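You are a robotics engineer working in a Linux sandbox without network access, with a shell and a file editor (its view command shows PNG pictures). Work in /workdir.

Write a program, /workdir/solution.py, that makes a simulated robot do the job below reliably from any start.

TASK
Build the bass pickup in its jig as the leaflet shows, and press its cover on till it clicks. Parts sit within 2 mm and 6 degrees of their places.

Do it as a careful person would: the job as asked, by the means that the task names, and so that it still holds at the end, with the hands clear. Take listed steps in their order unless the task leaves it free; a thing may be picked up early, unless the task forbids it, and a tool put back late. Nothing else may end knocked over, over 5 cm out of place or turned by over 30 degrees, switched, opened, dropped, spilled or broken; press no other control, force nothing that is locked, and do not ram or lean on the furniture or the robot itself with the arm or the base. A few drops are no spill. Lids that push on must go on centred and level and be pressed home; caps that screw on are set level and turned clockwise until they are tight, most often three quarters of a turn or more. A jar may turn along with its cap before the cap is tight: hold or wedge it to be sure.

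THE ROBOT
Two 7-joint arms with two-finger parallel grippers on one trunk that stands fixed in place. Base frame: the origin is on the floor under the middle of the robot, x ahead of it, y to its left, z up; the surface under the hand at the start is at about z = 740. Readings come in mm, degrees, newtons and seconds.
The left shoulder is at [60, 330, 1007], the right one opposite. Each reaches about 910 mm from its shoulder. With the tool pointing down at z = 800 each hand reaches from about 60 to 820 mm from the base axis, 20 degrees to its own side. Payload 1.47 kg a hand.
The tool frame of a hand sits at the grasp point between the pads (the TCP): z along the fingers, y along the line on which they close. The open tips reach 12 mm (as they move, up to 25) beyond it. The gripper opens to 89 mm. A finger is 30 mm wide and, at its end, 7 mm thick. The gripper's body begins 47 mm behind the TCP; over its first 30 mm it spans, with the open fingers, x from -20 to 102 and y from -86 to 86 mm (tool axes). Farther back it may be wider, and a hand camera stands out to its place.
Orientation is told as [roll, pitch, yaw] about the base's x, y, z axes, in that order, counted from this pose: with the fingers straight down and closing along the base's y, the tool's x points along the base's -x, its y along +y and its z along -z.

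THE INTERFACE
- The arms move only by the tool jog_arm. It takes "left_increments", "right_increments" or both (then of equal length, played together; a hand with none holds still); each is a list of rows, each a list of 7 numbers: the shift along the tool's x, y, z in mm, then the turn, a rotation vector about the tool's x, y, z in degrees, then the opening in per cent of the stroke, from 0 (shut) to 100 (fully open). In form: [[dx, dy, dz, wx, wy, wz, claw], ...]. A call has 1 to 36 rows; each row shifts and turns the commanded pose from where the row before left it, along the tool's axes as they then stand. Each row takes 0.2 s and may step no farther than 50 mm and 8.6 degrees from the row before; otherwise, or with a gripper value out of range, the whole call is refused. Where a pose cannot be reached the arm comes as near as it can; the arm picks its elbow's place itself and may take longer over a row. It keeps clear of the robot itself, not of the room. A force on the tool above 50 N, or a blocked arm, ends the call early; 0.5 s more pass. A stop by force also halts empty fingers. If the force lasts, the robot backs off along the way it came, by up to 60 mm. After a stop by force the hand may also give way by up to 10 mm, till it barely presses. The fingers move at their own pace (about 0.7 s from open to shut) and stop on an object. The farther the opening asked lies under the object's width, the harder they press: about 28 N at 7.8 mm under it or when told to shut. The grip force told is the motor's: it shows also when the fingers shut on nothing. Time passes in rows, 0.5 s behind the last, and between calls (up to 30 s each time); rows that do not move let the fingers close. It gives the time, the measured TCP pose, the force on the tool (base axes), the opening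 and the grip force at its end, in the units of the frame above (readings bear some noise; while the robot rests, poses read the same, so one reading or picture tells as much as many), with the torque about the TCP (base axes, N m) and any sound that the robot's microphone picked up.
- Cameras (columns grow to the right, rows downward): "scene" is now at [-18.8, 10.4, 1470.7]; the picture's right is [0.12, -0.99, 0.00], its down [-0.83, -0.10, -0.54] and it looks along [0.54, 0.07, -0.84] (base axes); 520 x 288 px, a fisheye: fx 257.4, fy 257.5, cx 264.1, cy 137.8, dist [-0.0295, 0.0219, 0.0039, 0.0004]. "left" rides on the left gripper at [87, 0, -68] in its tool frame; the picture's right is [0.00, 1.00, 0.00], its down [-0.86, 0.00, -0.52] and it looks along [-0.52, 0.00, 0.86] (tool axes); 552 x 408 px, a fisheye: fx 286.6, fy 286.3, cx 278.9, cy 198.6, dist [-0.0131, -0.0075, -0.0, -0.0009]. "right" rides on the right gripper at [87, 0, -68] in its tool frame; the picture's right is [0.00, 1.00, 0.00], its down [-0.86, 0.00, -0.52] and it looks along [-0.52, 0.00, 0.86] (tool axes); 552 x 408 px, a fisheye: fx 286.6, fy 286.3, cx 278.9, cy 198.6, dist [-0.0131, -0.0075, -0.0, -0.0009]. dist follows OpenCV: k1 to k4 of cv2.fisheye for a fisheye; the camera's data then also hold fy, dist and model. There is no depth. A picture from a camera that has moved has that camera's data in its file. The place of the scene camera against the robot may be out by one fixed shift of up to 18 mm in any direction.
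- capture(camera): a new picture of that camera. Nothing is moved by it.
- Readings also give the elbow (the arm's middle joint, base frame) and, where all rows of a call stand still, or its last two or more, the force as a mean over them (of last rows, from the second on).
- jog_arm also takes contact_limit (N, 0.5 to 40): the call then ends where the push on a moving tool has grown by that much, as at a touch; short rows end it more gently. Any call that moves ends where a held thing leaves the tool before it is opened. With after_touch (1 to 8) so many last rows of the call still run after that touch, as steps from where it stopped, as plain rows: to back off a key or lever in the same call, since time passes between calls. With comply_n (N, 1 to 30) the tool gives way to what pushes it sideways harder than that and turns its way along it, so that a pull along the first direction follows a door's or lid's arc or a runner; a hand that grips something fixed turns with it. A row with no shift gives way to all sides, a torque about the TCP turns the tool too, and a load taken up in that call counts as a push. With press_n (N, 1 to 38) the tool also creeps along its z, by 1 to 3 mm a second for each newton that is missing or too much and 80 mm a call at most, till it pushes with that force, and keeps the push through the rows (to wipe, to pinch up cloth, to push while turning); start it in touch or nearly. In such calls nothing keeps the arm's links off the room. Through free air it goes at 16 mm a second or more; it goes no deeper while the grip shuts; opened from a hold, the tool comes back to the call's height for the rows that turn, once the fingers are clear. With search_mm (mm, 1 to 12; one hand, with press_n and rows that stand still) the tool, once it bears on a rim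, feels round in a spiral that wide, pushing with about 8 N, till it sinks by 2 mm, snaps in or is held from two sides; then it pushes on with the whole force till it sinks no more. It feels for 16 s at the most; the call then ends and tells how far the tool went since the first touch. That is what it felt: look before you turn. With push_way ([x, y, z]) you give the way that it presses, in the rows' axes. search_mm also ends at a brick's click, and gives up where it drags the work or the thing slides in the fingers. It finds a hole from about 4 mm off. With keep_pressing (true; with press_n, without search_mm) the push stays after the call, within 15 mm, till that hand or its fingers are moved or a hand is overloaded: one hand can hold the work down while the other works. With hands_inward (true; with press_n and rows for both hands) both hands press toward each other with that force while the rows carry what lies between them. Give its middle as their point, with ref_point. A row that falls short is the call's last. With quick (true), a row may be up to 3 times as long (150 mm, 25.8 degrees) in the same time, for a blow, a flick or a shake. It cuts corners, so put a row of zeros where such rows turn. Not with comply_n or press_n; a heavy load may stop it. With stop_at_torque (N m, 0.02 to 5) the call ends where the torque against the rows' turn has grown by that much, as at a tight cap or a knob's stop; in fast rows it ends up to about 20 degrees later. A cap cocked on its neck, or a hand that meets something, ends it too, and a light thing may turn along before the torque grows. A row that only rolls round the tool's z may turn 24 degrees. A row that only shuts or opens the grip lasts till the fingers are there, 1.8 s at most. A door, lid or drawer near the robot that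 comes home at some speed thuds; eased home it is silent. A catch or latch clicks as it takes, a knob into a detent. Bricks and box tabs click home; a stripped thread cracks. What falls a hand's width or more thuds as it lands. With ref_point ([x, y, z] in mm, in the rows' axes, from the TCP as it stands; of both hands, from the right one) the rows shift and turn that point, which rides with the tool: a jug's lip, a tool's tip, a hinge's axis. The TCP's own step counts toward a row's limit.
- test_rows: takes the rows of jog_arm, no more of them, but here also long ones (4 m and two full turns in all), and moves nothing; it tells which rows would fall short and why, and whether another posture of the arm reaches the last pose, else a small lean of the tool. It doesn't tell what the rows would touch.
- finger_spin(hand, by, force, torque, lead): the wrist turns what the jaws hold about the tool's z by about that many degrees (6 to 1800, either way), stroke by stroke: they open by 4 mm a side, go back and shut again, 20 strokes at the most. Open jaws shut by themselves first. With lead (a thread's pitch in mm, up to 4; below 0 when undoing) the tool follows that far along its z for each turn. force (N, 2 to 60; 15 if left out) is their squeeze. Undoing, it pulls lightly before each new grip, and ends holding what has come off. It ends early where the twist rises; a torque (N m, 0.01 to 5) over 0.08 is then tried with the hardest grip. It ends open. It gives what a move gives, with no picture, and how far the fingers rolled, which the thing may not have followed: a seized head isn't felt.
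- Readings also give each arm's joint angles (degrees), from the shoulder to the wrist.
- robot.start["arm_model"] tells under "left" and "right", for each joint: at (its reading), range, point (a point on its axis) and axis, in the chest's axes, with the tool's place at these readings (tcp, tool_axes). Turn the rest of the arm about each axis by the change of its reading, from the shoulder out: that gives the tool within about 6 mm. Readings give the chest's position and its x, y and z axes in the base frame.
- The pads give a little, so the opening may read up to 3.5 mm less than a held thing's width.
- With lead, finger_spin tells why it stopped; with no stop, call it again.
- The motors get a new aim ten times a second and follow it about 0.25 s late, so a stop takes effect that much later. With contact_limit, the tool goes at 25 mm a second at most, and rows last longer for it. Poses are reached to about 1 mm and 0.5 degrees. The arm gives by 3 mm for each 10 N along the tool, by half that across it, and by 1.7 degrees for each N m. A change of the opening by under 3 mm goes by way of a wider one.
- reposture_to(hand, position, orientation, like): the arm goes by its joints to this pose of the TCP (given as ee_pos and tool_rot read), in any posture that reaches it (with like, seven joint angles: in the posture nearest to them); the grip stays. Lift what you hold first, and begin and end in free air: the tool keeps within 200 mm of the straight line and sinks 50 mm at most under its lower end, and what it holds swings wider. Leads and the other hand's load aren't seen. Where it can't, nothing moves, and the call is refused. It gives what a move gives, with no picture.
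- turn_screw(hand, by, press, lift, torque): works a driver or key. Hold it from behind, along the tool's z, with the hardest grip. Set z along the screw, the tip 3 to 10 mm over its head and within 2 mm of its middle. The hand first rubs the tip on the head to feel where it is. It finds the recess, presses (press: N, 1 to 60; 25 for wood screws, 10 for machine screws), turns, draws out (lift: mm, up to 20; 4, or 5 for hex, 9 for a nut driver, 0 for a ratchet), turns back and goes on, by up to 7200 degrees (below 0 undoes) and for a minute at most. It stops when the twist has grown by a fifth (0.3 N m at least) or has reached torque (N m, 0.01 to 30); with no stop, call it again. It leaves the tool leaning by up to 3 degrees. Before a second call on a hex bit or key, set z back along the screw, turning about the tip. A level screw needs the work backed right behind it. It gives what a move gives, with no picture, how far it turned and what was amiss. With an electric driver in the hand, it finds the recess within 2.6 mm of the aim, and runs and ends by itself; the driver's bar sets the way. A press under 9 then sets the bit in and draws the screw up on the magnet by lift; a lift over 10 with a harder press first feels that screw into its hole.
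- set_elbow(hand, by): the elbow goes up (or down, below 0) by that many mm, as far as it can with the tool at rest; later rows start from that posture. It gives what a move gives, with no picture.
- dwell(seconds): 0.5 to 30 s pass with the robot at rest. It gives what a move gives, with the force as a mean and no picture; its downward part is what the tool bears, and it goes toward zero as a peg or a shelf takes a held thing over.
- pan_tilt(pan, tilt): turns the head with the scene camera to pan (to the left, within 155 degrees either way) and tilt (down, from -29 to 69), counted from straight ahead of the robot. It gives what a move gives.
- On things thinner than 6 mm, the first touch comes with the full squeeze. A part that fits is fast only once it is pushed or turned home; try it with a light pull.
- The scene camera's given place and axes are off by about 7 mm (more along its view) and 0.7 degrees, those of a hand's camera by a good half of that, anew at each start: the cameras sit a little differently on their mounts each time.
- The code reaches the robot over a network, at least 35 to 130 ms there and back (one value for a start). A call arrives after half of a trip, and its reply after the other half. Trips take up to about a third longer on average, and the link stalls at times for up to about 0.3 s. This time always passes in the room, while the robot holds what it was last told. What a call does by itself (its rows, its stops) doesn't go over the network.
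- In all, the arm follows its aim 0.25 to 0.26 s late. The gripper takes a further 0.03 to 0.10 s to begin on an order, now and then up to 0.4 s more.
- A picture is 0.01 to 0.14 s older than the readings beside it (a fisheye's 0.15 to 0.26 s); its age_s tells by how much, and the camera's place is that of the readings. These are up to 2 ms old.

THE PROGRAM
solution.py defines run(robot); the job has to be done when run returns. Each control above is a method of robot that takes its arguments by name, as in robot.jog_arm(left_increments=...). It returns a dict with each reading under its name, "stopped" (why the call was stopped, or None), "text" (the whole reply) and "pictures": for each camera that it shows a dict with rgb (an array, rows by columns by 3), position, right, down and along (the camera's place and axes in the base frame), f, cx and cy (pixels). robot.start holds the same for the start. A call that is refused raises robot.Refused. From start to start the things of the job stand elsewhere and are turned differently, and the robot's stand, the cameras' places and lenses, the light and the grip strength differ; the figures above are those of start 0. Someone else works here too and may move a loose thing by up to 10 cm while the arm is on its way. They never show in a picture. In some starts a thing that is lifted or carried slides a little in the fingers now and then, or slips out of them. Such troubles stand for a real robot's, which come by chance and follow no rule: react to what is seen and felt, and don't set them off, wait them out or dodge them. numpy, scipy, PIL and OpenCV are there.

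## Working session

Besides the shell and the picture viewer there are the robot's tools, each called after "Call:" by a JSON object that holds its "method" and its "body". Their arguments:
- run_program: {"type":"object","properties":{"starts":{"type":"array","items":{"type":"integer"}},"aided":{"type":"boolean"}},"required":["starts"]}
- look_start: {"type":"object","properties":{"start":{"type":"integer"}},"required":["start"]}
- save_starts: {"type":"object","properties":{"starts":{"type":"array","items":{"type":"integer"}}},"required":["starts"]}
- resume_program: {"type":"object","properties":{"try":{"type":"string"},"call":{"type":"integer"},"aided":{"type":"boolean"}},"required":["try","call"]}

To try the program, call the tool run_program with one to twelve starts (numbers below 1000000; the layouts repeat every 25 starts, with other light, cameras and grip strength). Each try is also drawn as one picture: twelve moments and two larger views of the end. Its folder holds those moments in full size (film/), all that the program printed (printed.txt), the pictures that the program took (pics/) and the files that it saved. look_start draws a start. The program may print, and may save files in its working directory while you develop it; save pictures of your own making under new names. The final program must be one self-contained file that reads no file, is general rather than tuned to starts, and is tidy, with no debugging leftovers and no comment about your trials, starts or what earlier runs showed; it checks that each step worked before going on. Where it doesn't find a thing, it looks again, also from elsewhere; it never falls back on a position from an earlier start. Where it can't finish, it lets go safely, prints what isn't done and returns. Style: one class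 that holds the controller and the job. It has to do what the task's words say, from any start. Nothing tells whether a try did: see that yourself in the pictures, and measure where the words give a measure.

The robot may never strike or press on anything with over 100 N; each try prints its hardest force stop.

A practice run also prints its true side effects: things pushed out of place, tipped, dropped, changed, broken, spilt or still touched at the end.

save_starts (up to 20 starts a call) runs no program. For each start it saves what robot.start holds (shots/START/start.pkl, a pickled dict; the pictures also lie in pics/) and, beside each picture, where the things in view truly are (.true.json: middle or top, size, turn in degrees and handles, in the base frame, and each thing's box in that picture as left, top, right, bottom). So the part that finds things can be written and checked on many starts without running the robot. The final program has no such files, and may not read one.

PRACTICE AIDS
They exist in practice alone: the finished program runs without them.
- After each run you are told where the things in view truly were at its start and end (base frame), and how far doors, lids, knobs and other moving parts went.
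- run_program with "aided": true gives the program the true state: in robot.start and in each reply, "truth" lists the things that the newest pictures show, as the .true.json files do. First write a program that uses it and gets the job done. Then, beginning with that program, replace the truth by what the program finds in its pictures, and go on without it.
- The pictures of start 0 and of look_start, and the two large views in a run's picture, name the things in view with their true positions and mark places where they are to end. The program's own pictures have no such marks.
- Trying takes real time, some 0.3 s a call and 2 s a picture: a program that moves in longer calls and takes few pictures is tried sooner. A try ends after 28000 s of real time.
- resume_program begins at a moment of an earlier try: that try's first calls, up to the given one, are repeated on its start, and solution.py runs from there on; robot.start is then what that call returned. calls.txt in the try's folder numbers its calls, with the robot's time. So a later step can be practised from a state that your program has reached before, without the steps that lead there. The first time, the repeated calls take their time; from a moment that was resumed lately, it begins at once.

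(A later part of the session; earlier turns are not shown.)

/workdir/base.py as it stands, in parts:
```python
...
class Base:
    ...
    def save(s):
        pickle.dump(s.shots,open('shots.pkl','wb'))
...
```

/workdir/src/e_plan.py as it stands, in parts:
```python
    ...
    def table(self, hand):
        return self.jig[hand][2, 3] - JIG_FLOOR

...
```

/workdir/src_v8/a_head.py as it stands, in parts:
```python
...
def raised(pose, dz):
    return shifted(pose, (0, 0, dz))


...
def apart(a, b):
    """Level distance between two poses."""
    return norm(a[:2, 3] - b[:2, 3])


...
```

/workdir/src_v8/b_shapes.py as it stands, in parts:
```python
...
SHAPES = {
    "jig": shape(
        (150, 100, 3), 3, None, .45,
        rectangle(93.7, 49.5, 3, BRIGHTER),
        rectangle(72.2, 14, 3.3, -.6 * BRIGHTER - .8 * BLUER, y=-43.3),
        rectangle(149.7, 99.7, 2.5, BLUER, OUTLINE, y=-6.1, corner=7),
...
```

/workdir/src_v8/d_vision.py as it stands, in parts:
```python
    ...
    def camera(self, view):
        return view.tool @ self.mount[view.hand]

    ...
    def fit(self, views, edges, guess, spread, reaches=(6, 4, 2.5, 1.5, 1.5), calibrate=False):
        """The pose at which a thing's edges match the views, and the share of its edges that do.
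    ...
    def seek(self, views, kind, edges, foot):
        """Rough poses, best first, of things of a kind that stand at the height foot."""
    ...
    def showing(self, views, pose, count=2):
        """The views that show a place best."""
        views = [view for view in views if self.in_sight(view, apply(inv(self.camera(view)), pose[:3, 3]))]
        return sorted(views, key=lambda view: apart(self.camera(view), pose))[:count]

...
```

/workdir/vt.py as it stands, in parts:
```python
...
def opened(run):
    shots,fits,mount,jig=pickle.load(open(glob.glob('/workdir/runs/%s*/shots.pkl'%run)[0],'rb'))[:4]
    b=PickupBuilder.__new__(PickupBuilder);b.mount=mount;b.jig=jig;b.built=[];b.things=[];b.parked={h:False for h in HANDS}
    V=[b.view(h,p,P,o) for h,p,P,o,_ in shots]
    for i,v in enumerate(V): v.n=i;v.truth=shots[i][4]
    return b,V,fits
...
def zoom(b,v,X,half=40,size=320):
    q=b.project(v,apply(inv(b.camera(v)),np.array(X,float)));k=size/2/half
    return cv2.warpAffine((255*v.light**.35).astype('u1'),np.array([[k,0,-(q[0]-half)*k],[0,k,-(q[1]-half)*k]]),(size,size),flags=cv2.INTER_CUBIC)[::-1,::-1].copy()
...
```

```bash
cd /workdir; for s in 201 204 203 202 205 212 223; do echo "== $s"; grep -n -A9 " sweep <" runs/055_start$s/log.txt | grep -v "  find " | cut -c1-230 | head -42; done
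```

```text
== 201
64: 377.5 sweep <kind=fallen pole pose=[ 692.71 -137.38  740.29    0.      0.    125.08] astray=True>
65- 391.6     fit ?:? [55] [ 692.78 -137.09  740.31   -0.     -0.    125.53] q 0.91 d [ 0.2  -0.22  0.03 -0.   -0.    0.45]
66- 393.6     shut 0.00 19.50
67- 396.3     fit ?:? [56] [ 692.72 -137.45  740.36    0.     -0.    125.27] q 0.81 d [-0.26  0.25  0.06  0.   -0.   -0.26]
68- 401.5     feel False at [ 666.5 -137.7  770.1] miss [-0.1  -0.32 -0.03] F [-0.60, -0.20, 0.30]
69- 403.4     feel True at [ 681.  -137.5  772.1] miss [-58.6   -0.11   1.97] F [-0.30, -1.50, 1.40]
70- 406.1  -> sweep True [ 743.82 -137.46  740.33    0.     -0.    125.27]
71- 406.1 survey
--
94: 503.7 sweep <kind=fallen pole pose=[ 692.96 -137.35  739.81   -0.88    5.57  127.04] astray=True>
95- 516.8     fit ?:? [77] [ 693.7  -138.36  739.96   -1.01    5.55  125.72] q 0.91 d [-1.26  0.02  0.02  0.   -0.   -1.31]
96- 518.8     shut 0.20 22.40
97- 521.4     fit ?:? [78] [ 692.94 -137.23  739.78   -1.05    5.54  125.34] q 0.69 d [ 1.36 -0.05  0.03  0.    0.   -0.37]
98- 526.8     feel False at [ 667.2 -137.7  768.4] miss [ 0.36 -0.36 -1.25] F [0.00, -0.40, -1.20]
99- 528.5   ~~ NEW pole piece [697.00, -136.00, 745.00] -145.00 90 jog_arm [ 676.2 -138.   769.4]
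100- 528.5     feel True at [ 676.2 -138.   769.4] miss [-63.64  -0.65  -0.25] F [-1.10, -1.10, -0.40]
101- 531.4  -> sweep True [ 744.04 -137.24  739.83   -1.05    5.54  125.34]
102- 531.4 survey
--
124: 627.7 sweep <kind=fallen pole pose=[ 697.2  -135.87  740.29    0.      0.    126.12] astray=True>
125- 642.4     fit ?:? [99] [ 697.25 -135.5   740.29   -0.     -0.    125.56] q 0.62 d [ 0.26 -0.26  0.   -0.   -0.   -0.56]
126- 644.2     shut 0.20 20.10
127- 646.8     fit ?:? [100] [ 696.94 -135.96  740.27   -0.     -0.01  124.84] q 0.71 d [-0.19  0.52 -0.03 -0.   -0.   -0.72]
128- 652.0     feel False at [ 667.1 -135.6  767.7] miss [-0.1   0.26  0.55] F [-0.80, -0.20, 0.10]
129- 657.2   ~~ NEW pole piece [746.00, -118.00, 745.00] 16.00 90 jog_arm [ 734.6 -136.3  766.8]
130- 657.2     feel False at [ 734.6 -136.3  766.8] miss [-0.6  -0.43 -0.35] F [-0.20, 0.30, 1.80]
131- 660.8  -> sweep True [ 744.54 -135.97  740.28   -0.     -0.01  124.84]
132- 660.8 survey
== 204
49: 326.1 sweep <kind=fallen pole pose=[696.34 -92.73 740.61   0.88  -5.95  31.83] astray=True>
50- 340.9     fit ?:? [45] [694.09 -93.1  740.41   0.93  -5.95  31.38] q 0.44 d [-2.12  0.88  0.01  0.   -0.   -0.45]
51- 340.9     fit ?:? [45] [696.52 -96.84 740.36   0.91  -5.95  31.6 ] q 0.47 d [-2.03 -3.58  0.02  0.   -0.   -0.23]
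52- 342.8     shut 0.00 22.40
53- 345.5     fit ?:? [46] [697.07 -95.17 740.64   0.91  -5.95  31.55] q 0.50 d [ 1.35  1.14 -0.   -0.    0.   -0.05]
54- 350.8     feel False at [666.3 -88.8 769.5] miss [-0.05 -0.01 -0.94] F [0.40, 0.20, 0.30]
55- 356.4   ~~ NEW pole piece [702.00, -101.00, 745.00] 91.00 90 jog_arm [739.  -88.5 770.3]
56- 356.4     feel False at [739.  -88.5 770.3] miss [-0.35  0.43 -0.14] F [0.60, -1.10, -1.10]
57- 359.4  -> sweep True [748.17 -95.26 740.56   0.91  -5.95  31.55]
58- 359.4 survey
--
85: 516.4 sweep <kind=fallen pole pose=[ 701.65 -100.88  739.81    0.05   -4.88    1.53] astray=True>
86- 530.0     fit ?:? [71] [ 703.05 -101.09  739.92   -0.11   -4.88    3.4 ] q 0.53 d [ 1.4  -0.25 -0.02 -0.    0.    1.86]
87- 532.4     shut 0.00 21.10
88- 535.1     fit ?:? [72] [ 703.   -101.    739.89   -0.05   -4.88    2.65] q 0.95 d [-0.05  0.09  0.02 -0.   -0.   -0.75]
89- 540.6     feel False at [671.9 -92.8 769. ] miss [ 0.23  0.14 -0.65] F [-0.70, -0.30, 0.10]
90- 546.2   ~~ NEW pole piece [760.00, -109.00, 745.00] 67.00 90 jog_arm [744.7 -92.5 768.5]
91- 546.2     feel False at [744.7 -92.5 768.5] miss [ 0.03  0.57 -1.15] F [0.40, 0.00, 1.00]
92- 549.0  -> sweep True [ 754.1  -101.09  739.88   -0.05   -4.88    2.65]
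93- 549.0 survey
== 203
48: 308.0 sweep <kind=fallen pole pose=[655.24 -75.07 740.31   0.     0.   146.63] astray=True>
49- 324.6     fit ?:? [45] [654.1  -75.   740.31  -0.    -0.   146.74] q 0.70 d [ 0.99  0.57  0.   -0.   -0.    0.1 ]
50- 326.4     shut 0.20 22.40
51- 329.0     fit ?:? [46] [654.68 -75.33 740.32  -0.     0.   146.13] q 0.60 d [-0.66 -0.04  0.   -0.    0.   -0.6 ]
52- 334.1     feel False at [625.4 -82.8 767.4] miss [0.21 0.1  0.23] F [-0.70, -0.40, 0.10]
53- 337.2   ~~ NEW pole piece [678.00, -72.00, 745.00] 41.00 90 jog_arm [662.6 -83.4 766.6]
54- 337.2     feel False at [662.6 -83.4 766.6] miss [-0.59 -0.28 -0.57] F [-0.80, 0.00, 0.40]
55- 340.3  -> sweep True [681.27 -75.48 740.32  -0.     0.   146.13]
56- 340.3 survey
--
81: 435.6 sweep <kind=fallen pole pose=[678.46 -72.46 740.14   1.43   7.28 130.04] astray=True>
82- 435.6  -> sweep False [681.27 -75.48 740.32  -0.     0.   146.13]
83- 435.6 slide <kind=fallen pole pose=[678.46 -72.46 740.14   1.43   7.28 130.04] astray=True> [[678.46 -77.46 740.31   0.     0.   130.04], [678.46 -82.46 740.31   0.     0.   130.04], [683.46 -87.46 740.31   0.     0.   130.04]
84- 471.9     fit ?:? [67] [679.34 -72.94 740.27   1.41   7.28 129.92] q 0.50 d [-0.95 -0.36  0.02 -0.   -0.   -0.11]
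85- 473.7     shut 0.00 22.50
86- 476.3     fit ?:? [68] [679.34 -72.94 740.2    1.41   7.28 129.92] q 0.00 d [0. 0. 0. 0. 0. 0.]
87- 476.3     fit ?:? [68] [679.34 -72.94 740.2    1.41   7.28 129.92] q 0.00 d [0. 0. 0. 0. 0. 0.]
88- 480.6     feel True at [675.3 -79.5 777.2] miss [-0.44 -0.31  9.72] F [0.00, 0.20, 0.50]
89- 486.0   ~~ NEW pole holder [634.00, -183.00, 747.00] -92.00 0 jog_arm [ 688.6 -107.3  768. ]
90- 488.7  -> slide left
--
115: 589.3 sweep <kind=fallen pole pose=[677.07 -73.51 739.69   0.4    7.33 132.79] astray=True>
116- 589.3  -> sweep False [678.46 -72.46 740.14   1.43   7.28 130.04]
117- 589.3 slide <kind=fallen pole pose=[677.07 -73.51 739.69   0.4    7.33 132.79] astray=True> [[677.07 -78.51 740.31   0.     0.   132.79], [677.07 -83.51 740.31   0.     0.   132.79], [677.07 -88.51 740.31   0.     0.   132.79
118- 620.2     fit ?:? [89] [677.61 -73.46 739.74   0.26   7.34 131.71] q 0.72 d [-0.33 -0.43  0.01  0.    0.   -1.08]
119- 622.0     shut 0.00 22.50
120- 624.7     fit ?:? [90] [677.49 -73.32 739.7    0.26   7.34 131.71] q 0.05 d [ 0.18 -0.    0.    0.   -0.   -0.  ]
121- 624.7     fit ?:? [90] [677.15 -73.44 739.68   0.26   7.34 131.7 ] q 0.10 d [ 0.32  0.33  0.   -0.   -0.   -0.01]
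122- 628.9     feel True at [677.4 -82.5 776. ] miss [ 0.23  1.24 10.09] F [0.60, -0.20, 0.30]
123- 634.4   ~~ NEW pole piece [676.00, -75.00, 745.00] 41.00 90 jog_arm [ 686.3 -109.2  770.1]
124- 634.4   ~~ NEW pole holder [636.00, -187.00, 747.00] -97.00 0 jog_arm [ 686.3 -109.2  770.1]
--
150: 734.7 sweep <kind=fallen pole pose=[676.5  -75.59 740.31   0.     0.   130.27] astray=True>
151- 734.7  -> sweep False [677.07 -73.51 739.69   0.4    7.33 132.79]
152- 734.7 slide <kind=fallen pole pose=[676.5  -75.59 740.31   0.     0.   130.27] astray=True> [[676.5  -80.59 740.31   0.     0.   130.27], [681.5  -85.59 740.31   0.     0.   130.27], [681.5  -90.59 740.31   0.     0.   130.27
153- 765.1     fit ?:? [111] [676.67 -74.9  740.32  -0.     0.   131.38] q 0.84 d [ 0.42 -0.57  0.01 -0.    0.    1.11]
154- 767.3     shut 0.00 21.80
155- 769.9     fit ?:? [112] [676.87 -74.72 740.32  -0.     0.   131.37] q 0.05 d [-0.   -0.27  0.    0.   -0.   -0.  ]
156- 769.9     fit ?:? [112] [676.67 -74.9  740.32  -0.     0.   131.38] q 0.00 d [-0. -0.  0. -0. -0. -0.]
157- 774.0     feel True at [677.2 -86.  775.8] miss [ 0.48 -0.12  9.23] F [-0.50, -0.20, 0.10]
158- 780.0   ~~ NEW pole piece [677.00, -69.00, 745.00] -118.00 90 jog_arm [ 691.9 -116.7  769.9]
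159- 780.0   ~~ NEW pole holder [636.00, -192.00, 747.00] -102.00 0 jog_arm [ 691.9 -116.7  769.9]
== 202
48: 307.6 sweep <kind=fallen pole pose=[606.43 -36.77 739.76   0.     0.    13.05] astray=True>
49- 325.5     fit ?:? [45] [606.08 -37.04 739.73  -0.     0.    11.24] q 0.78 d [-0.4  -0.18 -0.02 -0.    0.   -1.82]
50- 327.3     shut 0.00 22.50
51- 329.9     fit ?:? [46] [606.43 -36.71 739.71  -0.     0.01  12.4 ] q 0.79 d [ 0.41  0.25 -0.04 -0.    0.    1.16]
52- 335.4     feel False at [576.4 -36.3 766.1] miss [-0.03  0.35 -0.52] F [-0.70, 0.20, 0.20]
53- 339.6   ~~ NEW pole piece [646.00, -39.00, 745.00] 90.00 90 jog_arm [624.6 -36.5 766.3]
54- 339.6     feel True at [624.6 -36.5 766.3] miss [-9.83  0.39 -0.32] F [0.10, -0.60, -0.10]
55- 342.4  -> sweep True [647.03 -36.88 739.73  -0.     0.01  12.4 ]
56- 342.4 survey
== 205
48: 320.7 sweep <kind=fallen pole pose=[677.46 -44.27 739.77   0.     0.    50.59] astray=True>
49- 336.3     fit ?:? [45] [676.75 -44.78 739.79  -0.    -0.    50.34] q 0.84 d [-0.84  0.22  0.03 -0.   -0.   -0.25]
50- 338.2     shut 0.00 22.20
51- 340.9     fit ?:? [46] [677.33 -45.41 739.83  -0.     0.    51.84] q 0.71 d [-0.11 -0.85  0.05  0.    0.    1.49]
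52- 346.4     feel False at [647.5 -36.3 766.8] miss [0.07 0.07 0.17] F [-0.10, 0.60, 0.10]
53- 350.1   ~~ NEW pole piece [699.00, -57.00, 745.00] -30.00 90 jog_arm [690.7 -36.1 766.6]
54- 350.1     feel False at [690.7 -36.1 766.6] miss [ 0.27  0.13 -0.03] F [0.50, 1.10, 0.60]
55- 353.2  -> sweep True [707.43 -45.31 739.8   -0.     0.    51.84]
56- 353.2 survey
== 212
63: 387.7 sweep <kind=fallen pole pose=[ 666.66 -183.13  739.66    0.55    6.42    4.58] astray=True>
64- 402.0     fit ?:? [55] [ 666.66 -183.11  739.65    0.44    6.43    3.53] q 0.69 d [ 0.    0.02 -0.   -0.    0.   -1.04]
65- 403.9     shut 0.10 17.40
66- 406.7     fit ?:? [56] [ 667.26 -183.83  739.61    0.33    6.43    2.53] q 0.64 d [ 0.55 -0.76  0.03 -0.   -0.   -0.99]
67- 412.2     feel False at [ 636.7 -183.1  766.6] miss [ 0.04 -0.23  0.08] F [-0.40, 0.40, 0.00]
68- 415.4   ~~ NEW pole piece [694.00, -183.00, 745.00] -91.00 90 jog_arm [ 674.7 -183.   766.5]
69- 415.4     feel False at [ 674.7 -183.   766.5] miss [ 0.04  0.2  -0.02] F [-0.10, 0.10, 0.60]
70- 418.5  -> sweep True [ 693.86 -184.06  739.64    0.33    6.43    2.53]
71- 418.5 survey
== 223
62: 325.4 sweep <kind=fallen pole pose=[554.11 -89.15 739.86   0.     0.    94.51] astray=True>
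63- 325.4  -> sweep False [ 548.6   -71.8   798.2  -171.67   -0.05  -50.1 ]
64- 325.4 slide <kind=fallen pole pose=[554.11 -89.15 739.86   0.     0.    94.51] astray=True> [[549.11 -89.15 739.86   0.     0.    94.51], [544.11 -89.15 739.86   0.     0.    94.51], [539.11 -89.15 739.86   0.     0.    94.51]
65- 360.6     fit ?:? [50] [554.51 -91.71 739.88   0.    -0.    94.37] q 0.59 d [-2.58 -0.2   0.03  0.   -0.   -0.14]
66- 362.5     shut 0.00 20.40
67- 365.2     fit ?:? [51] [554.51 -91.71 739.87   0.    -0.    94.37] q 0.00 d [ 0.  0.  0. -0.  0.  0.]
68- 365.2     fit ?:? [51] [554.51 -91.71 739.87   0.    -0.    94.37] q 0.00 d [ 0.  0.  0. -0.  0.  0.]
69- 369.2     feel True at [547.7 -97.3 775.8] miss [ 0.27 -0.75  9.69] F [-0.40, 0.20, -0.50]
70- 374.9   ~~ NEW pole piece [547.00, -90.00, 745.00] -177.00 90 jog_arm [517.7 -95.6 766.4]
71- 377.9  -> slide left
--
97: 481.8 sweep <kind=fallen pole pose=[547.88 -91.87 740.9    1.36   7.08  95.1 ] astray=True>
98- 515.6     fit ?:? [71] [548.79 -91.56 740.9    1.13   7.12  93.2 ] q 0.74 d [ 0.22 -0.93  0.04  0.   -0.   -1.88]
99- 517.7     shut 0.00 19.90
100- 520.4     fit ?:? [72] [548.79 -91.56 740.9    1.13   7.12  93.2 ] q 0.00 d [ 0.  0.  0. -0.  0. -0.]
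101- 520.4     fit ?:? [72] [548.79 -91.56 740.9    1.13   7.12  93.2 ] q 0.00 d [ 0.  0.  0. -0.  0. -0.]
102- 525.6     feel False at [ 526.3 -121.3  769.9] miss [-1.01  0.04 -0.84] F [-0.20, -0.20, -0.60]
103- 528.8   ~~ NEW pole piece [552.00, -90.00, 745.00] -177.00 90 jog_arm [537.4 -85.  769.9]
104- 528.8     feel False at [537.4 -85.  769.9] miss [-0.   -0.29 -0.84] F [0.80, -0.10, -0.80]
105- 531.6  -> sweep True [555.86 -65.92 740.9    1.13   7.12  93.2 ]
106- 531.6 survey
--
130: 633.2 sweep <kind=fallen pole pose=[551.35 -88.38 741.21  -1.08  -5.89  93.07] astray=True>
131- 633.2  -> sweep False [555.86 -65.92 740.9    1.13   7.12  93.2 ]
132- 633.2 slide <kind=fallen pole pose=[551.35 -88.38 741.21  -1.08  -5.89  93.07] astray=True> [[546.35 -88.38 739.89   0.     0.    93.07], [541.35 -88.38 739.89   0.     0.    93.07], [536.35 -88.38 739.89   0.     0.    93.07
133- 668.1     fit ?:? [92] [551.19 -88.4  741.23  -1.14  -5.88  93.65] q 0.69 d [-0.01  0.16  0.03  0.   -0.    0.58]
134- 670.5     shut 0.00 20.90
135- 673.2     fit ?:? [93] [551.19 -88.4  741.22  -1.14  -5.88  93.65] q 0.00 d [-0.  0.  0. -0.  0. -0.]
136- 673.2     fit ?:? [93] [551.19 -88.4  741.22  -1.14  -5.88  93.65] q 0.00 d [ 0. -0.  0.  0.  0.  0.]
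137- 677.6   ~~ NEW pole piece [550.00, -90.00, 745.00] -177.00 90 jog_arm [546.2 -96.5 775.7]
138- 677.6     feel True at [546.2 -96.5 775.7] miss [ 0.76 -0.94  8.27] F [-0.50, 0.40, -0.30]
139- 683.4   ~~ NEW pole piece [539.00, -90.00, 745.00] 2.00 90 jog_arm [516.5 -97.6 766.6]
```

```bash
cd /workdir; for s in 209 211; do echo "== $s"; grep -n -E "INJECT|NEW|find_stray|search|Traceback|Error|File|find pole|SETBACK" runs/055_start$s/log.txt | cut -c1-200 | head -50; done
```

```text
== 209
10: 121.3   find pole 8 [[ 527. -105.    0.], [737.  99.   0.], [613.  63.   0.], [ 698. -210.    0.], [595.  97.   0.], [ 577. -125.    0.], [616. -40.   0.], [476.  66.   0.]]
18: 144.8   ~~ NEW pole piece [710.00, 18.00, 745.00] -68.00 90 jog_arm [678.2  16.7 800.3]
19: 144.8   ~~ INJECT [693.3  12.5 756. ]
26: 180.2   find pole 8 [[ 697. -210.    0.], [ 527. -106.   -0.], [613.  63.  -0.], [ 577. -125.   -0.], [594.  97.   0.], [616. -39.  -0.]]
34: 211.4   find pole 8 [[ 697. -210.    0.], [ 577. -125.   -0.], [616. -40.   0.], [ 527. -106.   -0.], [613.  63.  -0.], [594.  97.   0.]]
37: 211.4 find_stray pole
38: 246.3   search pole [37, 38, 39] t 2 0.89 [737.2   98.71 740.14   0.01  -0.    -0.  ]
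39: 246.3   search fallen pole [37, 38, 39] t 9 0.62 [710.03  17.99 739.74   0.55   1.65  22.41]
40: 246.3  -> find_stray [<kind=pole pose=[737.2   98.71 740.     0.     0.    -0.  ] astray=True>]
134: 587.0   find pole 1 []
142: 618.1   find pole 1 []
145: 618.1 find_stray pole
146: 653.0   search pole [89, 90, 91] t 1
147: 653.0   search fallen pole [89, 90, 91] t 10 0.63 [708.91  17.55 740.87  -0.12   5.79  18.61]
148: 653.0   search pole [73, 74, 75] t 3 0.69 [ 351.19 -211.21  736.11    0.     -0.     -0.  ]
149: 653.0   search fallen pole [73, 74, 75] t 27 0.69 [708.95  18.27 737.92   0.2    7.15  23.69]
150: 715.3   search pole [93, 94, 95] t 1
151: 715.3   search fallen pole [93, 94, 95] t 5
152: 758.5   search pole [97, 98, 99] t 1
153: 758.5   search fallen pole [97, 98, 99] t 8 0.66 [709.83  18.32 739.43   0.07   1.62  22.52]
154: 758.5  -> find_stray [<kind=fallen pole pose=[709.83  18.32 740.     0.     0.    22.52] astray=True>]
162: 802.8   find pole 1 []
170: 834.9   find pole 1 []
173: 834.9 find_stray pole
174: 869.1   search pole [117, 118, 119] t 1
175: 869.1   search fallen pole [117, 118, 119] t 8 0.62 [706.69  18.06 744.35  -1.61  15.53  18.15]
176: 869.1   search pole [101, 102, 103] t 2 0.62 [434.55 -26.57 736.93  -0.    -0.     0.  ]
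177: 869.1   search fallen pole [101, 102, 103] t 12 0.80 [710.44  18.74 738.29  -0.08  -9.18  21.66]
178: 922.7   search pole [121, 122, 123] t 1
179: 922.7   search fallen pole [121, 122, 123] t 7 0.66 [710.65  18.16 740.85  -0.13  -4.73  21.15]
180: 969.1   search pole [125, 126, 127] t 1
181: 969.1   search fallen pole [125, 126, 127] t 4
182: 969.1  -> find_stray [<kind=fallen pole pose=[710.65  18.16 740.85  -0.13  -4.73  21.15] astray=True>]
== 211
10: 123.7   find pole 8 [[ 503. -272.   -0.], [509. -54.  -0.], [564.  85.  -0.], [645.  57.  -0.], [ 711. -406.   -0.], [ 471. -167.   -0.], [ 540. -270.   -0.], [718.  -3.   0.]]
18: 148.0   ~~ NEW pole piece [608.00, -147.00, 752.00] 162.00 39 jog_arm [ 597.2 -123.5  798. ]
19: 148.0   ~~ INJECT [ 607.49 -135.81  756.47]
26: 183.7   find pole 8 [[645.  56.   0.], [ 503. -272.   -0.], [509. -54.  -0.], [718.  -3.   0.], [ 711. -407.   -0.], [564.  85.  -0.], [ 541. -270.   -0.]]
34: 215.3   find pole 8 [[645.  56.   0.], [ 503. -272.   -0.], [564.  85.  -0.], [ 711. -406.    0.], [509. -54.  -0.], [ 541. -270.   -0.], [718.  -3.   0.]]
37: 215.3 find_stray pole
38: 255.2   search pole [37, 38, 39] t 5
39: 255.2   search fallen pole [37, 38, 39] t 16
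40: 255.2   search pole [21, 22, 23] t 3 0.73 [ 367.54 -186.09  738.33    0.     -0.     -0.  ]
41: 255.2   search fallen pole [21, 22, 23] t 21 0.68 [ 609.38 -144.28  752.18    5.47   24.6    91.96]
42: 310.7   search pole [41, 42, 43] t 5
43: 310.7   search fallen pole [41, 42, 43] t 14
44: 310.7  -> find_stray []
135: 605.1   find pole 1 []
143: 636.6   find pole 1 []
146: 636.6 find_stray pole
147: 675.3   search pole [89, 90, 91] t 1
148: 675.3   search fallen pole [89, 90, 91] t 7
149: 675.3   search pole [73, 74, 75] t 2
150: 675.3   search fallen pole [73, 74, 75] t 29 0.73 [ 610.2  -144.47  752.13    0.73   24.36   91.86]
151: 732.0   search pole [93, 94, 95] t 1
152: 732.0   search fallen pole [93, 94, 95] t 3 0.56 [506.86  -5.87 741.54  -2.54 -19.72  83.27]
153: 732.0  -> find_stray [<kind=fallen pole pose=[506.86  -5.87 741.54  -2.54 -19.72  83.27] astray=True>]
160: 772.6   find pole 1 []
168: 804.8   find pole 1 []
171: 804.8 find_stray pole
172: 843.6   search pole [113, 114, 115] t 1
173: 843.6   search fallen pole [113, 114, 115] t 7
174: 843.6   search pole [97, 98, 99] t 2 0.69 [ 368.59 -185.46  739.26    0.     -0.01   -0.  ]
175: 843.6   search fallen pole [97, 98, 99] t 25 0.69 [ 609.88 -146.07  750.85    0.57   25.69   91.41]
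176: 900.1   search pole [117, 118, 119] t 1
177: 900.1   search fallen pole [117, 118, 119] t 2
178: 937.7   search pole [121, 122, 123] t 1
179: 937.7   search fallen pole [121, 122, 123] t 3
180: 937.7  -> find_stray []
187: 975.4   find pole 1 []
195:1007.6   find pole 1 []
198:1007.6 find_stray pole
199:1046.2   search pole [141, 142, 143] t 1
200:1046.2   search fallen pole [141, 142, 143] t 5 0.46 [497.64  64.01 740.88  -1.92  -4.81 150.26]
201:1046.2   search pole [125, 126, 127] t 1
202:1046.2   search fallen pole [125, 126, 127] t 12 0.63 [ 610.78 -141.69  753.86    0.12    8.23   86.  ]
203:1099.4   search pole [145, 146, 147] t 1
204:1099.4   search fallen pole [145, 146, 147] t 3
205:1099.4  -> find_stray [<kind=fallen pole pose=[497.64  64.01 740.88  -1.92  -4.81 150.26] astray=True>]
```

```bash
cd /workdir; cmp solution.py final_v3.py; for s in 209 211; do grep -n -B3 -A3 "index out" runs/055_start$s/log.txt | head; done; cat rp.py | head -40; cat d8.py
```

```text
solution.py final_v3.py differ: byte 16198, line 331
from vt import *
import json,os
from PIL import Image
def replay(d):
    fs=sorted((f for f in glob.glob(d+'/*.json') if 'scene' not in f and 'true' not in f),key=lambda f:int(os.path.basename(f).split('_')[0]))
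    b=PickupBuilder.__new__(PickupBuilder);b.jig={};b.built=[];b.things=[];b.parked={h:False for h in HANDS};b.mount={};b.lost=np.eye(4);b.tries=0
    V=[]
    M=frame((87,0,-68));M[:3,:3]=Rotation.from_matrix(np.c_[(0,1,0),(-.857,0,-.515),(-.515,0,.857)]).as_matrix()
    for f in fs:
        p=json.load(open(f));p['rgb']=np.array(Image.open(f[:-4]+'png').convert('RGB'));n,h=os.path.basename(f)[:-5].split('_')
        C=frame(p['position']);C[:3,:3]=Rotation.from_matrix(np.c_[p['right'],p['down'],p['along']]).as_matrix()
        if n=='000':
            T=tool((0,0,0),0);m=inv(T)@C;m[:3,3]=(87,0,-68);b.mount[h]=m;continue
        v=b.view(h,p,C@inv(b.mount[h]),89);v.n=int(n);V.append(v)
    return b,V
from vt import *
b,V,F=opened('054_start203');st=pickle.load(open('keep203.pkl','rb'))[4]
b.tries=2;b.chance=np.random.default_rng(0)
o=[s for s in st if s[0]=='fallen pole'][0][2]
for P in (frame((658.2,-94,740.04),37.85),frame((659.5,-94.4,740.04),37.8),frame((661,-97,740.04),38),frame((654.4,-89,740.04),37.3)):
    i=thing('fallen pole',P,True);b.things=[thing(k,p) for k,p in o]+[i];p=b.plan(i,np.eye(4));print(p and (p.hand,show(p.held),tilt(p.held),p.margin,p.cost))
    got=[];b.come_over=lambda *a:0;b.go=b.rise=lambda *a,**k:0;b.aim={h:np.eye(4) for h in HANDS};b.feel=lambda h,g,*a,**k:got.append((h,show(g)));print(b.sweep(i),got)
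    b.things=[t for t in b.things if t.kind!='pole'];print(bool(b.plan(i,np.eye(4))))
```

```bash
cd /workdir; cp final_v3.py solution.py; sed -n '93,200p' runs/055_start204/log.txt | grep -v -E "  find (holder|cover|baseplate|rest|coil|bar|leaflet)" | cut -c1-220 | head -70; cat vt.py
```

```text
 549.0 survey
 580.8   find pole 8 [[ 521. -222.    0.], [587.  18.  -0.], [ 632. -303.   -0.], [ 581. -264.    0.], [ 601. -304.    0.], [495.  67.   0.], [591. 111.   0.]]
 613.4   find pole 8 [[ 582. -264.   -0.], [ 632. -303.   -0.], [ 521. -222.    0.], [495.  67.   0.], [592. 111.  -0.], [587.  18.  -0.]]
 613.4 find_stray pole
 650.5   search pole [89, 90, 91] t 1
 650.5   search fallen pole [89, 90, 91] t 5 0.76 [ 760.05 -108.82  739.8     0.08   -1.49  157.42]
 650.5  -> find_stray [<kind=fallen pole pose=[ 760.05 -108.82  740.24    0.      0.    157.42] astray=True>]
 650.5 take <item=<kind=fallen pole pose=[ 760.05 -108.82  740.24    0.      0.    157.42] astray=True> hand=right held=[  -7.06   -0.     26.49 -168.     -0.    -90.  ] pose=[ 760.59 -107.52  767.61 -179.01   -0.     67
 662.9     fit ?:? [93] [ 759.62 -108.92  740.19    0.      0.    156.93] q 0.72 d [ 0.36  0.26 -0.05  0.    0.   -0.5 ]
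 667.3     fit ?:? [94] [ 760.27 -109.13  740.26    0.      0.    156.62] q 0.66 d [-0.68 -0.06  0.05  0.    0.   -0.3 ]
 673.0     feel False at [ 760.8 -107.3  768. ] miss [-0.03  0.55  0.39] F [-0.70, -0.50, -0.10]
 674.4     shut 24.10 27.90
 675.6 put_down [-28.5  11.5   2.    0.    0.    0. ]
 688.7     feel True at [ 496.1 -126.4  767.7] miss [-0.23 -0.22  4.71] F [0.50, -0.10, 0.50]
 690.9   ~~ NEW pole piece [495.00, -125.00, 745.00] -45.00 90 jog_arm [ 496.1 -126.5  768.8]
 692.5 survey
 727.6   find pole 8 [[ 521. -222.   -0.], [587.  18.  -0.], [592. 111.   0.], [ 632. -303.   -0.], [ 601. -303.    0.], [495.  67.   0.], [ 581. -264.   -0.]]
 760.8   find pole 8 [[ 601. -303.   -0.], [587.  18.  -0.], [ 582. -263.   -0.], [495.  66.   0.], [ 632. -303.   -0.], [592. 111.  -0.]]
 760.8 find_stray pole
 797.6   search pole [111, 112, 113] t 2 0.84 [ 521.43 -222.27  740.23   -0.     -0.     -0.  ]
 797.6   search fallen pole [111, 112, 113] t 19 0.71 [ 496.73 -124.22  741.22   -0.46   -8.79   43.47]
 797.6  -> find_stray [<kind=pole pose=[ 521.43 -222.27  740.24    0.      0.     -0.  ] astray=True>]
 797.6 take <item=<kind=pole pose=[ 521.43 -222.27  740.24    0.      0.     -0.  ] astray=True> hand=right held=[ -3.23   0.    39.71 179.32   0.   180.  ] pose=[ 517.84 -223.23  779.91  179.32   -0.     15.  ] margin=6
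 812.8     fit T:pole [115] [ 521.09 -222.09  740.21   -0.      0.01   -0.07] q 0.83 d [-0.34  0.18 -0.03 -0.    0.01 -0.07] [[521.00, -222.00], 740.00, -114.00, 0]
 817.4     fit T:pole [116] [ 521.16 -222.15  740.17   -0.01    0.02   -0.13] q 0.86 d [ 0.06 -0.05 -0.06 -0.01  0.01 -0.06] [[521.00, -222.00], 740.00, -114.00, 0]
 821.5     feel False at [ 517.  -222.9  780. ] miss [-0.57  0.2   0.14] F [0.00, -0.30, 0.00]
 822.9     shut 9.50 28.00
 824.2 insert [28.5 11.5  2.   0.   0.   0. ]
 830.1     fit H:pole [117] [ 681.41  -45.08  791.33    0.07    0.02 -150.05] q 0.88 d [ 0.54  0.36  0.33 -0.03  0.02 -0.  ] [[681.00, -45.00], 791.00, -99.00, 1]
 830.1  -> load [  -3.28    0.36   39.6   179.33    0.   -179.86]
 835.6     feel False at [683.3 -20.2 813.5] miss [ 0.07 -0.46  0.26] F [0.30, 0.40, -0.30]
 838.6 inspect right pole [28.5 11.5  2.   0.   0.   0. ]
 841.5     fit S:pole [118] [686.47 -18.18 759.54   0.02   0.01 -89.94] q 0.79 d [-0.07 -0.05 -1.89  0.   -0.   -0.  ] [[686.00, -18.00], 759.00, -92.00, 0]
 841.5  -> inspect <kind=pole pose=[28.43 11.45  0.11  0.   -0.   -0.  ] astray=False>
 841.5 take <item=<kind=pole pose=[495.25  66.41 740.21   0.     0.     0.02] astray=False> hand=left held=[ -0.     0.    39.94 180.     0.   180.  ] pose=[495.25  66.41 780.14 180.    -0.   -29.98] margin=6 cost=4.00 d
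 852.8     fit T:pole [119] [495.48  66.45 740.17   0.     0.     0.06] q 0.95 d [ 0.23  0.04 -0.04  0.    0.    0.04] [[496.00, 67.00], 740.00, 124.00, 0]
 857.4     fit T:pole [120] [496.68  66.   740.19   0.     0.     0.  ] q 0.64 d [ 1.2  -0.45  0.01 -0.    0.   -0.06] [[496.00, 67.00], 740.00, 124.00, 0]
 857.4     fit D:pole [120] [495.7   66.6  740.24  -0.     0.01  -0.06] q 0.81 d [ 0.22  0.15  0.06 -0.    0.01 -0.12] [[496.00, 67.00], 740.00, 124.00, 0]
 861.1     feel False at [494.9  66.3 780.1] miss [-0.8  -0.3  -0.05] F [0.00, 0.70, -0.60]
 862.5     shut 9.60 28.30
 863.7 insert [-28.5  11.5   2.    0.    0.    0. ]
 870.5     fit H:pole [121] [686.64  61.07 792.31   0.01  -0.1  149.94] q 0.88 d [-0.04 -0.15 -0.1   0.01  0.    0.  ] [[687.00, 61.00], 792.00, 124.00, 1]
 870.5  -> load [   0.31   -0.15   39.89 -179.99    0.    179.96]
 876.4     feel False at [686.3  38.7 810.9] miss [ 0.18 -0.02 -0.3 ] F [0.10, 0.20, -0.30]
 879.4 inspect left pole [-28.5  11.5   2.    0.    0.    0. ]
 882.9     fit S:pole [122] [686.48  38.55 758.46   0.01   0.02 -90.11] q 0.92 d [ 0.13 -0.05 -2.79  0.    0.01  0.  ] [[687.00, 38.00], 759.00, 115.00, 0]
 882.9  -> inspect <kind=pole pose=[-28.37  11.45  -0.79   0.     0.01   0.  ] astray=False>
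 882.9 take <item=<kind=pole pose=[ 581.5  -263.38  740.21    0.      0.     -0.01] astray=False> hand=right held=[ -3.23   0.    39.71 179.32   0.   180.  ] pose=[ 577.79 -263.38  779.87  179.32   -0.     -0.01] margin=
 892.7     fit T:pole [123] [ 581.64 -263.51  740.19    0.01   -0.     -0.  ] q 0.55 d [ 0.14 -0.14 -0.01  0.01 -0.    0.  ] [[582.00, -264.00], 740.00, 27.00, 0]
 892.7     fit D:pole [123] [ 581.4  -263.52  740.22    0.     -0.01   -0.01] q 0.48 d [-0.1  -0.14  0.01  0.   -0.01  0.  ] [[582.00, -264.00], 740.00, 27.00, 0]
 892.7     fit S:pole [123] [ 581.49 -263.42  740.19   -0.     -0.     -0.01] q 0.25 d [-0.01 -0.04 -0.02 -0.   -0.    0.  ] [[582.00, -264.00], 740.00, 27.00, 0]
 897.3     fit T:pole [124] [ 581.8  -263.55  740.14   -0.01    0.01   -0.11] q 0.55 d [ 0.3  -0.17 -0.06 -0.01  0.01 -0.1 ] [[582.00, -264.00], 740.00, 27.00, 0]
 897.3     fit D:pole [124] [ 581.85 -263.58  740.2    -0.      0.01   -0.06] q 0.79 d [ 0.35 -0.21 -0.01 -0.    0.01 -0.05] [[582.00, -264.00], 740.00, 27.00, 0]
 901.4     feel False at [ 578.8 -263.   780.2] miss [0.66 0.58 0.33] F [-0.20, 0.30, 0.10]
 902.8     shut 9.50 28.20
 904.3 insert [-9.5 11.5  2.   0.   0.   0. ]
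 911.6     fit H:pole [125] [ 681.77  -43.59  792.89   -0.12    0.11 -149.74] q 0.75 d [ 0.33  0.35  0.18 -0.02  0.01 -0.  ] [[682.00, -43.00], 792.00, 58.00, 1]
 911.6  -> load [ -4.49   0.35  39.75 179.26   0.   179.96]
 917.9     feel False at [684.5  19.  812.9] miss [ 0.48  0.27 -0.38] F [-0.20, 0.70, 0.40]
 919.3   ~~ NEW pole piece [674.00, 28.00, 764.00] 62.00 90 jog_arm [684.5  19.  813.1]
 920.9 inspect right pole [-9.5 11.5  2.   0.   0.   0. ]
 923.9     fit S:pole [126] [686.4   19.72 765.76   0.02   0.02 -89.94] q 0.67 d [ 0.02 -0.07  4.32  0.    0.    0.  ]
 960.5     fit S:pole [127, 128, 129, 130] [686.06  20.12 762.13   0.04  -0.   -89.94] q 0.38 d [-0.38 -0.41  0.69  0.02 -0.02 -0.  ]
 960.5 SETBACK in inspect the pole does not sit in its seat
 966.4 survey
 999.9   find pole 6 [[587.  18.   0.], [ 632. -303.    0.], [ 601. -304.    0.], [592. 111.  -0.]]
1033.0   find pole 6 [[ 632. -303.    0.], [587.  18.   0.], [ 601. -303.    0.], [592. 111.  -0.]]
import time,sys,pickle,glob
def build(files,extra=''):
    src=''.join(open('/workdir/src/'+f+'.py').read() for f in files)+extra
    g={};open('/workdir/built','w').write(src);exec(compile(src,'/workdir/built','exec'),g);return g
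G=build(['a_head','b_shapes','c_init','c_motion','d_vision','e_plan','f_job']);globals().update(G)
np.set_printoptions(precision=2,suppress=True,linewidth=200)
from crop import sheet
def opened(run):
    shots,fits,mount,jig=pickle.load(open(glob.glob('/workdir/runs/%s*/shots.pkl'%run)[0],'rb'))[:4]
    b=PickupBuilder.__new__(PickupBuilder);b.mount=mount;b.jig=jig;b.built=[];b.things=[];b.parked={h:False for h in HANDS}
    V=[b.view(h,p,P,o) for h,p,P,o,_ in shots]
    for i,v in enumerate(V): v.n=i;v.truth=shots[i][4]
    return b,V,fits
def show(P): return np.r_[P[:3,3],np.degrees(untwist(inv(frame(yaw=heading(P[:3,0])))@P)[3:5]),heading(P[:3,0])]
def raw(v): return (255*v.light**.4).astype('u1')[::-1,::-1].copy()
def overlay(b,v,edges,P,size=(540,400),reach=1.5,pad=12,dots=True):
    own,pts,sl,off=b.trace(v,edges,P,reach)
    if not len(pts): return np.zeros((size[1],size[0],3),'u1')
    q=b.project(v,pts);lo=q.min(0)-pad;hi=q.max(0)+pad;k=min(size[0]/(hi-lo)[0],size[1]/(hi-lo)[1])
    im=cv2.warpAffine((255*v.light**.35).astype('u1'),np.array([[k,0,-lo[0]*k],[0,k,-lo[1]*k]]),size,flags=cv2.INTER_CUBIC)
    if dots:
      for a,d in zip(q,off): cv2.circle(im,tuple(np.round((a-lo)*k*4).astype(int)),5,(0,255,0) if abs(d)<.6 else (255,0,0) if np.isfinite(d) else (0,0,255),-1,cv2.LINE_AA,2)
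    return im[::-1,::-1].copy()
def zoom(b,v,X,half=40,size=320):
    q=b.project(v,apply(inv(b.camera(v)),np.array(X,float)));k=size/2/half
    return cv2.warpAffine((255*v.light**.35).astype('u1'),np.array([[k,0,-(q[0]-half)*k],[0,k,-(q[1]-half)*k]]),(size,size),flags=cv2.INTER_CUBIC)[::-1,::-1].copy()
NAME=dict(holder='pole holder',cover='pickup cover',baseplate='pickup baseplate',rest='magnet rest',coil='wound coil',pole='pole piece',bar='ferrite bar',leaflet='leaflet')
def surveys(run):
    """the view lists of each survey of a run, with the merged truth"""
    b,V,F=opened(run);out=[];i=0
    issv=[abs(b.camera(v)[2,3]-b.jig['left'][2,3]-240)<5 for v in V]
    while i<len(V):
        if issv[i]:
            j=i
            while j<len(V) and j<i+8 and issv[j]: j+=1
            T=[]
            for v in V[i:j][::-1]:
                for t in v.truth:
                    if not any(u['name']==t['name'] and norm(np.subtract(u['centre'],t['centre']))<6 for u in T): T.append(t)
            if j-i>5: out.append((V[i:j],T))
            i=j
        else: i+=1
    return b,out
```

```bash
cd /workdir; cat > d9.py <<'E'
from vt import *
from PIL import Image
b,V,F=opened('055_start211');b.tries=2;b.chance=np.random.default_rng(0)
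ims=[zoom(b,V[i],(608,-147,752),35,300) for i in (37,38,39,40,89,90,91,92)]
Image.fromarray(np.vstack([np.hstack(ims[:4]),np.hstack(ims[4:])])).save('v/lean211.png')
b,V,F=opened('055_start204');b.tries=2
for rng,X in ((range(95,111),(521,-222)),(range(73,89),(602,-303))):
    views=[V[i] for i in rng];m=SHAPES['pole']
    S=b.seek(views,'pole',m.edges,b.table('left'))
    for k,(p,s) in enumerate(S):
        if norm(p[:2,3]-X)<5:
            print('rank',k,s,[(v.n,round(b.fit([v],m.edges,p,m.spread)[1],2),round(apart(b.camera(v),p))) for v in b.showing(views,raised(p,24),4)])
E
python3 d9.py
```

```text
rank 2 0.96344775 [(96, np.float64(0.47), 54), (107, np.float64(0.47), 86), (108, np.float64(0.72), 103), (95, np.float64(1.0), 167)]
rank 0 0.9697733 [(74, np.float64(0.49), 66), (87, np.float64(0.47), 88), (75, np.float64(0.91), 153), (85, np.float64(1.0), 194)]
```

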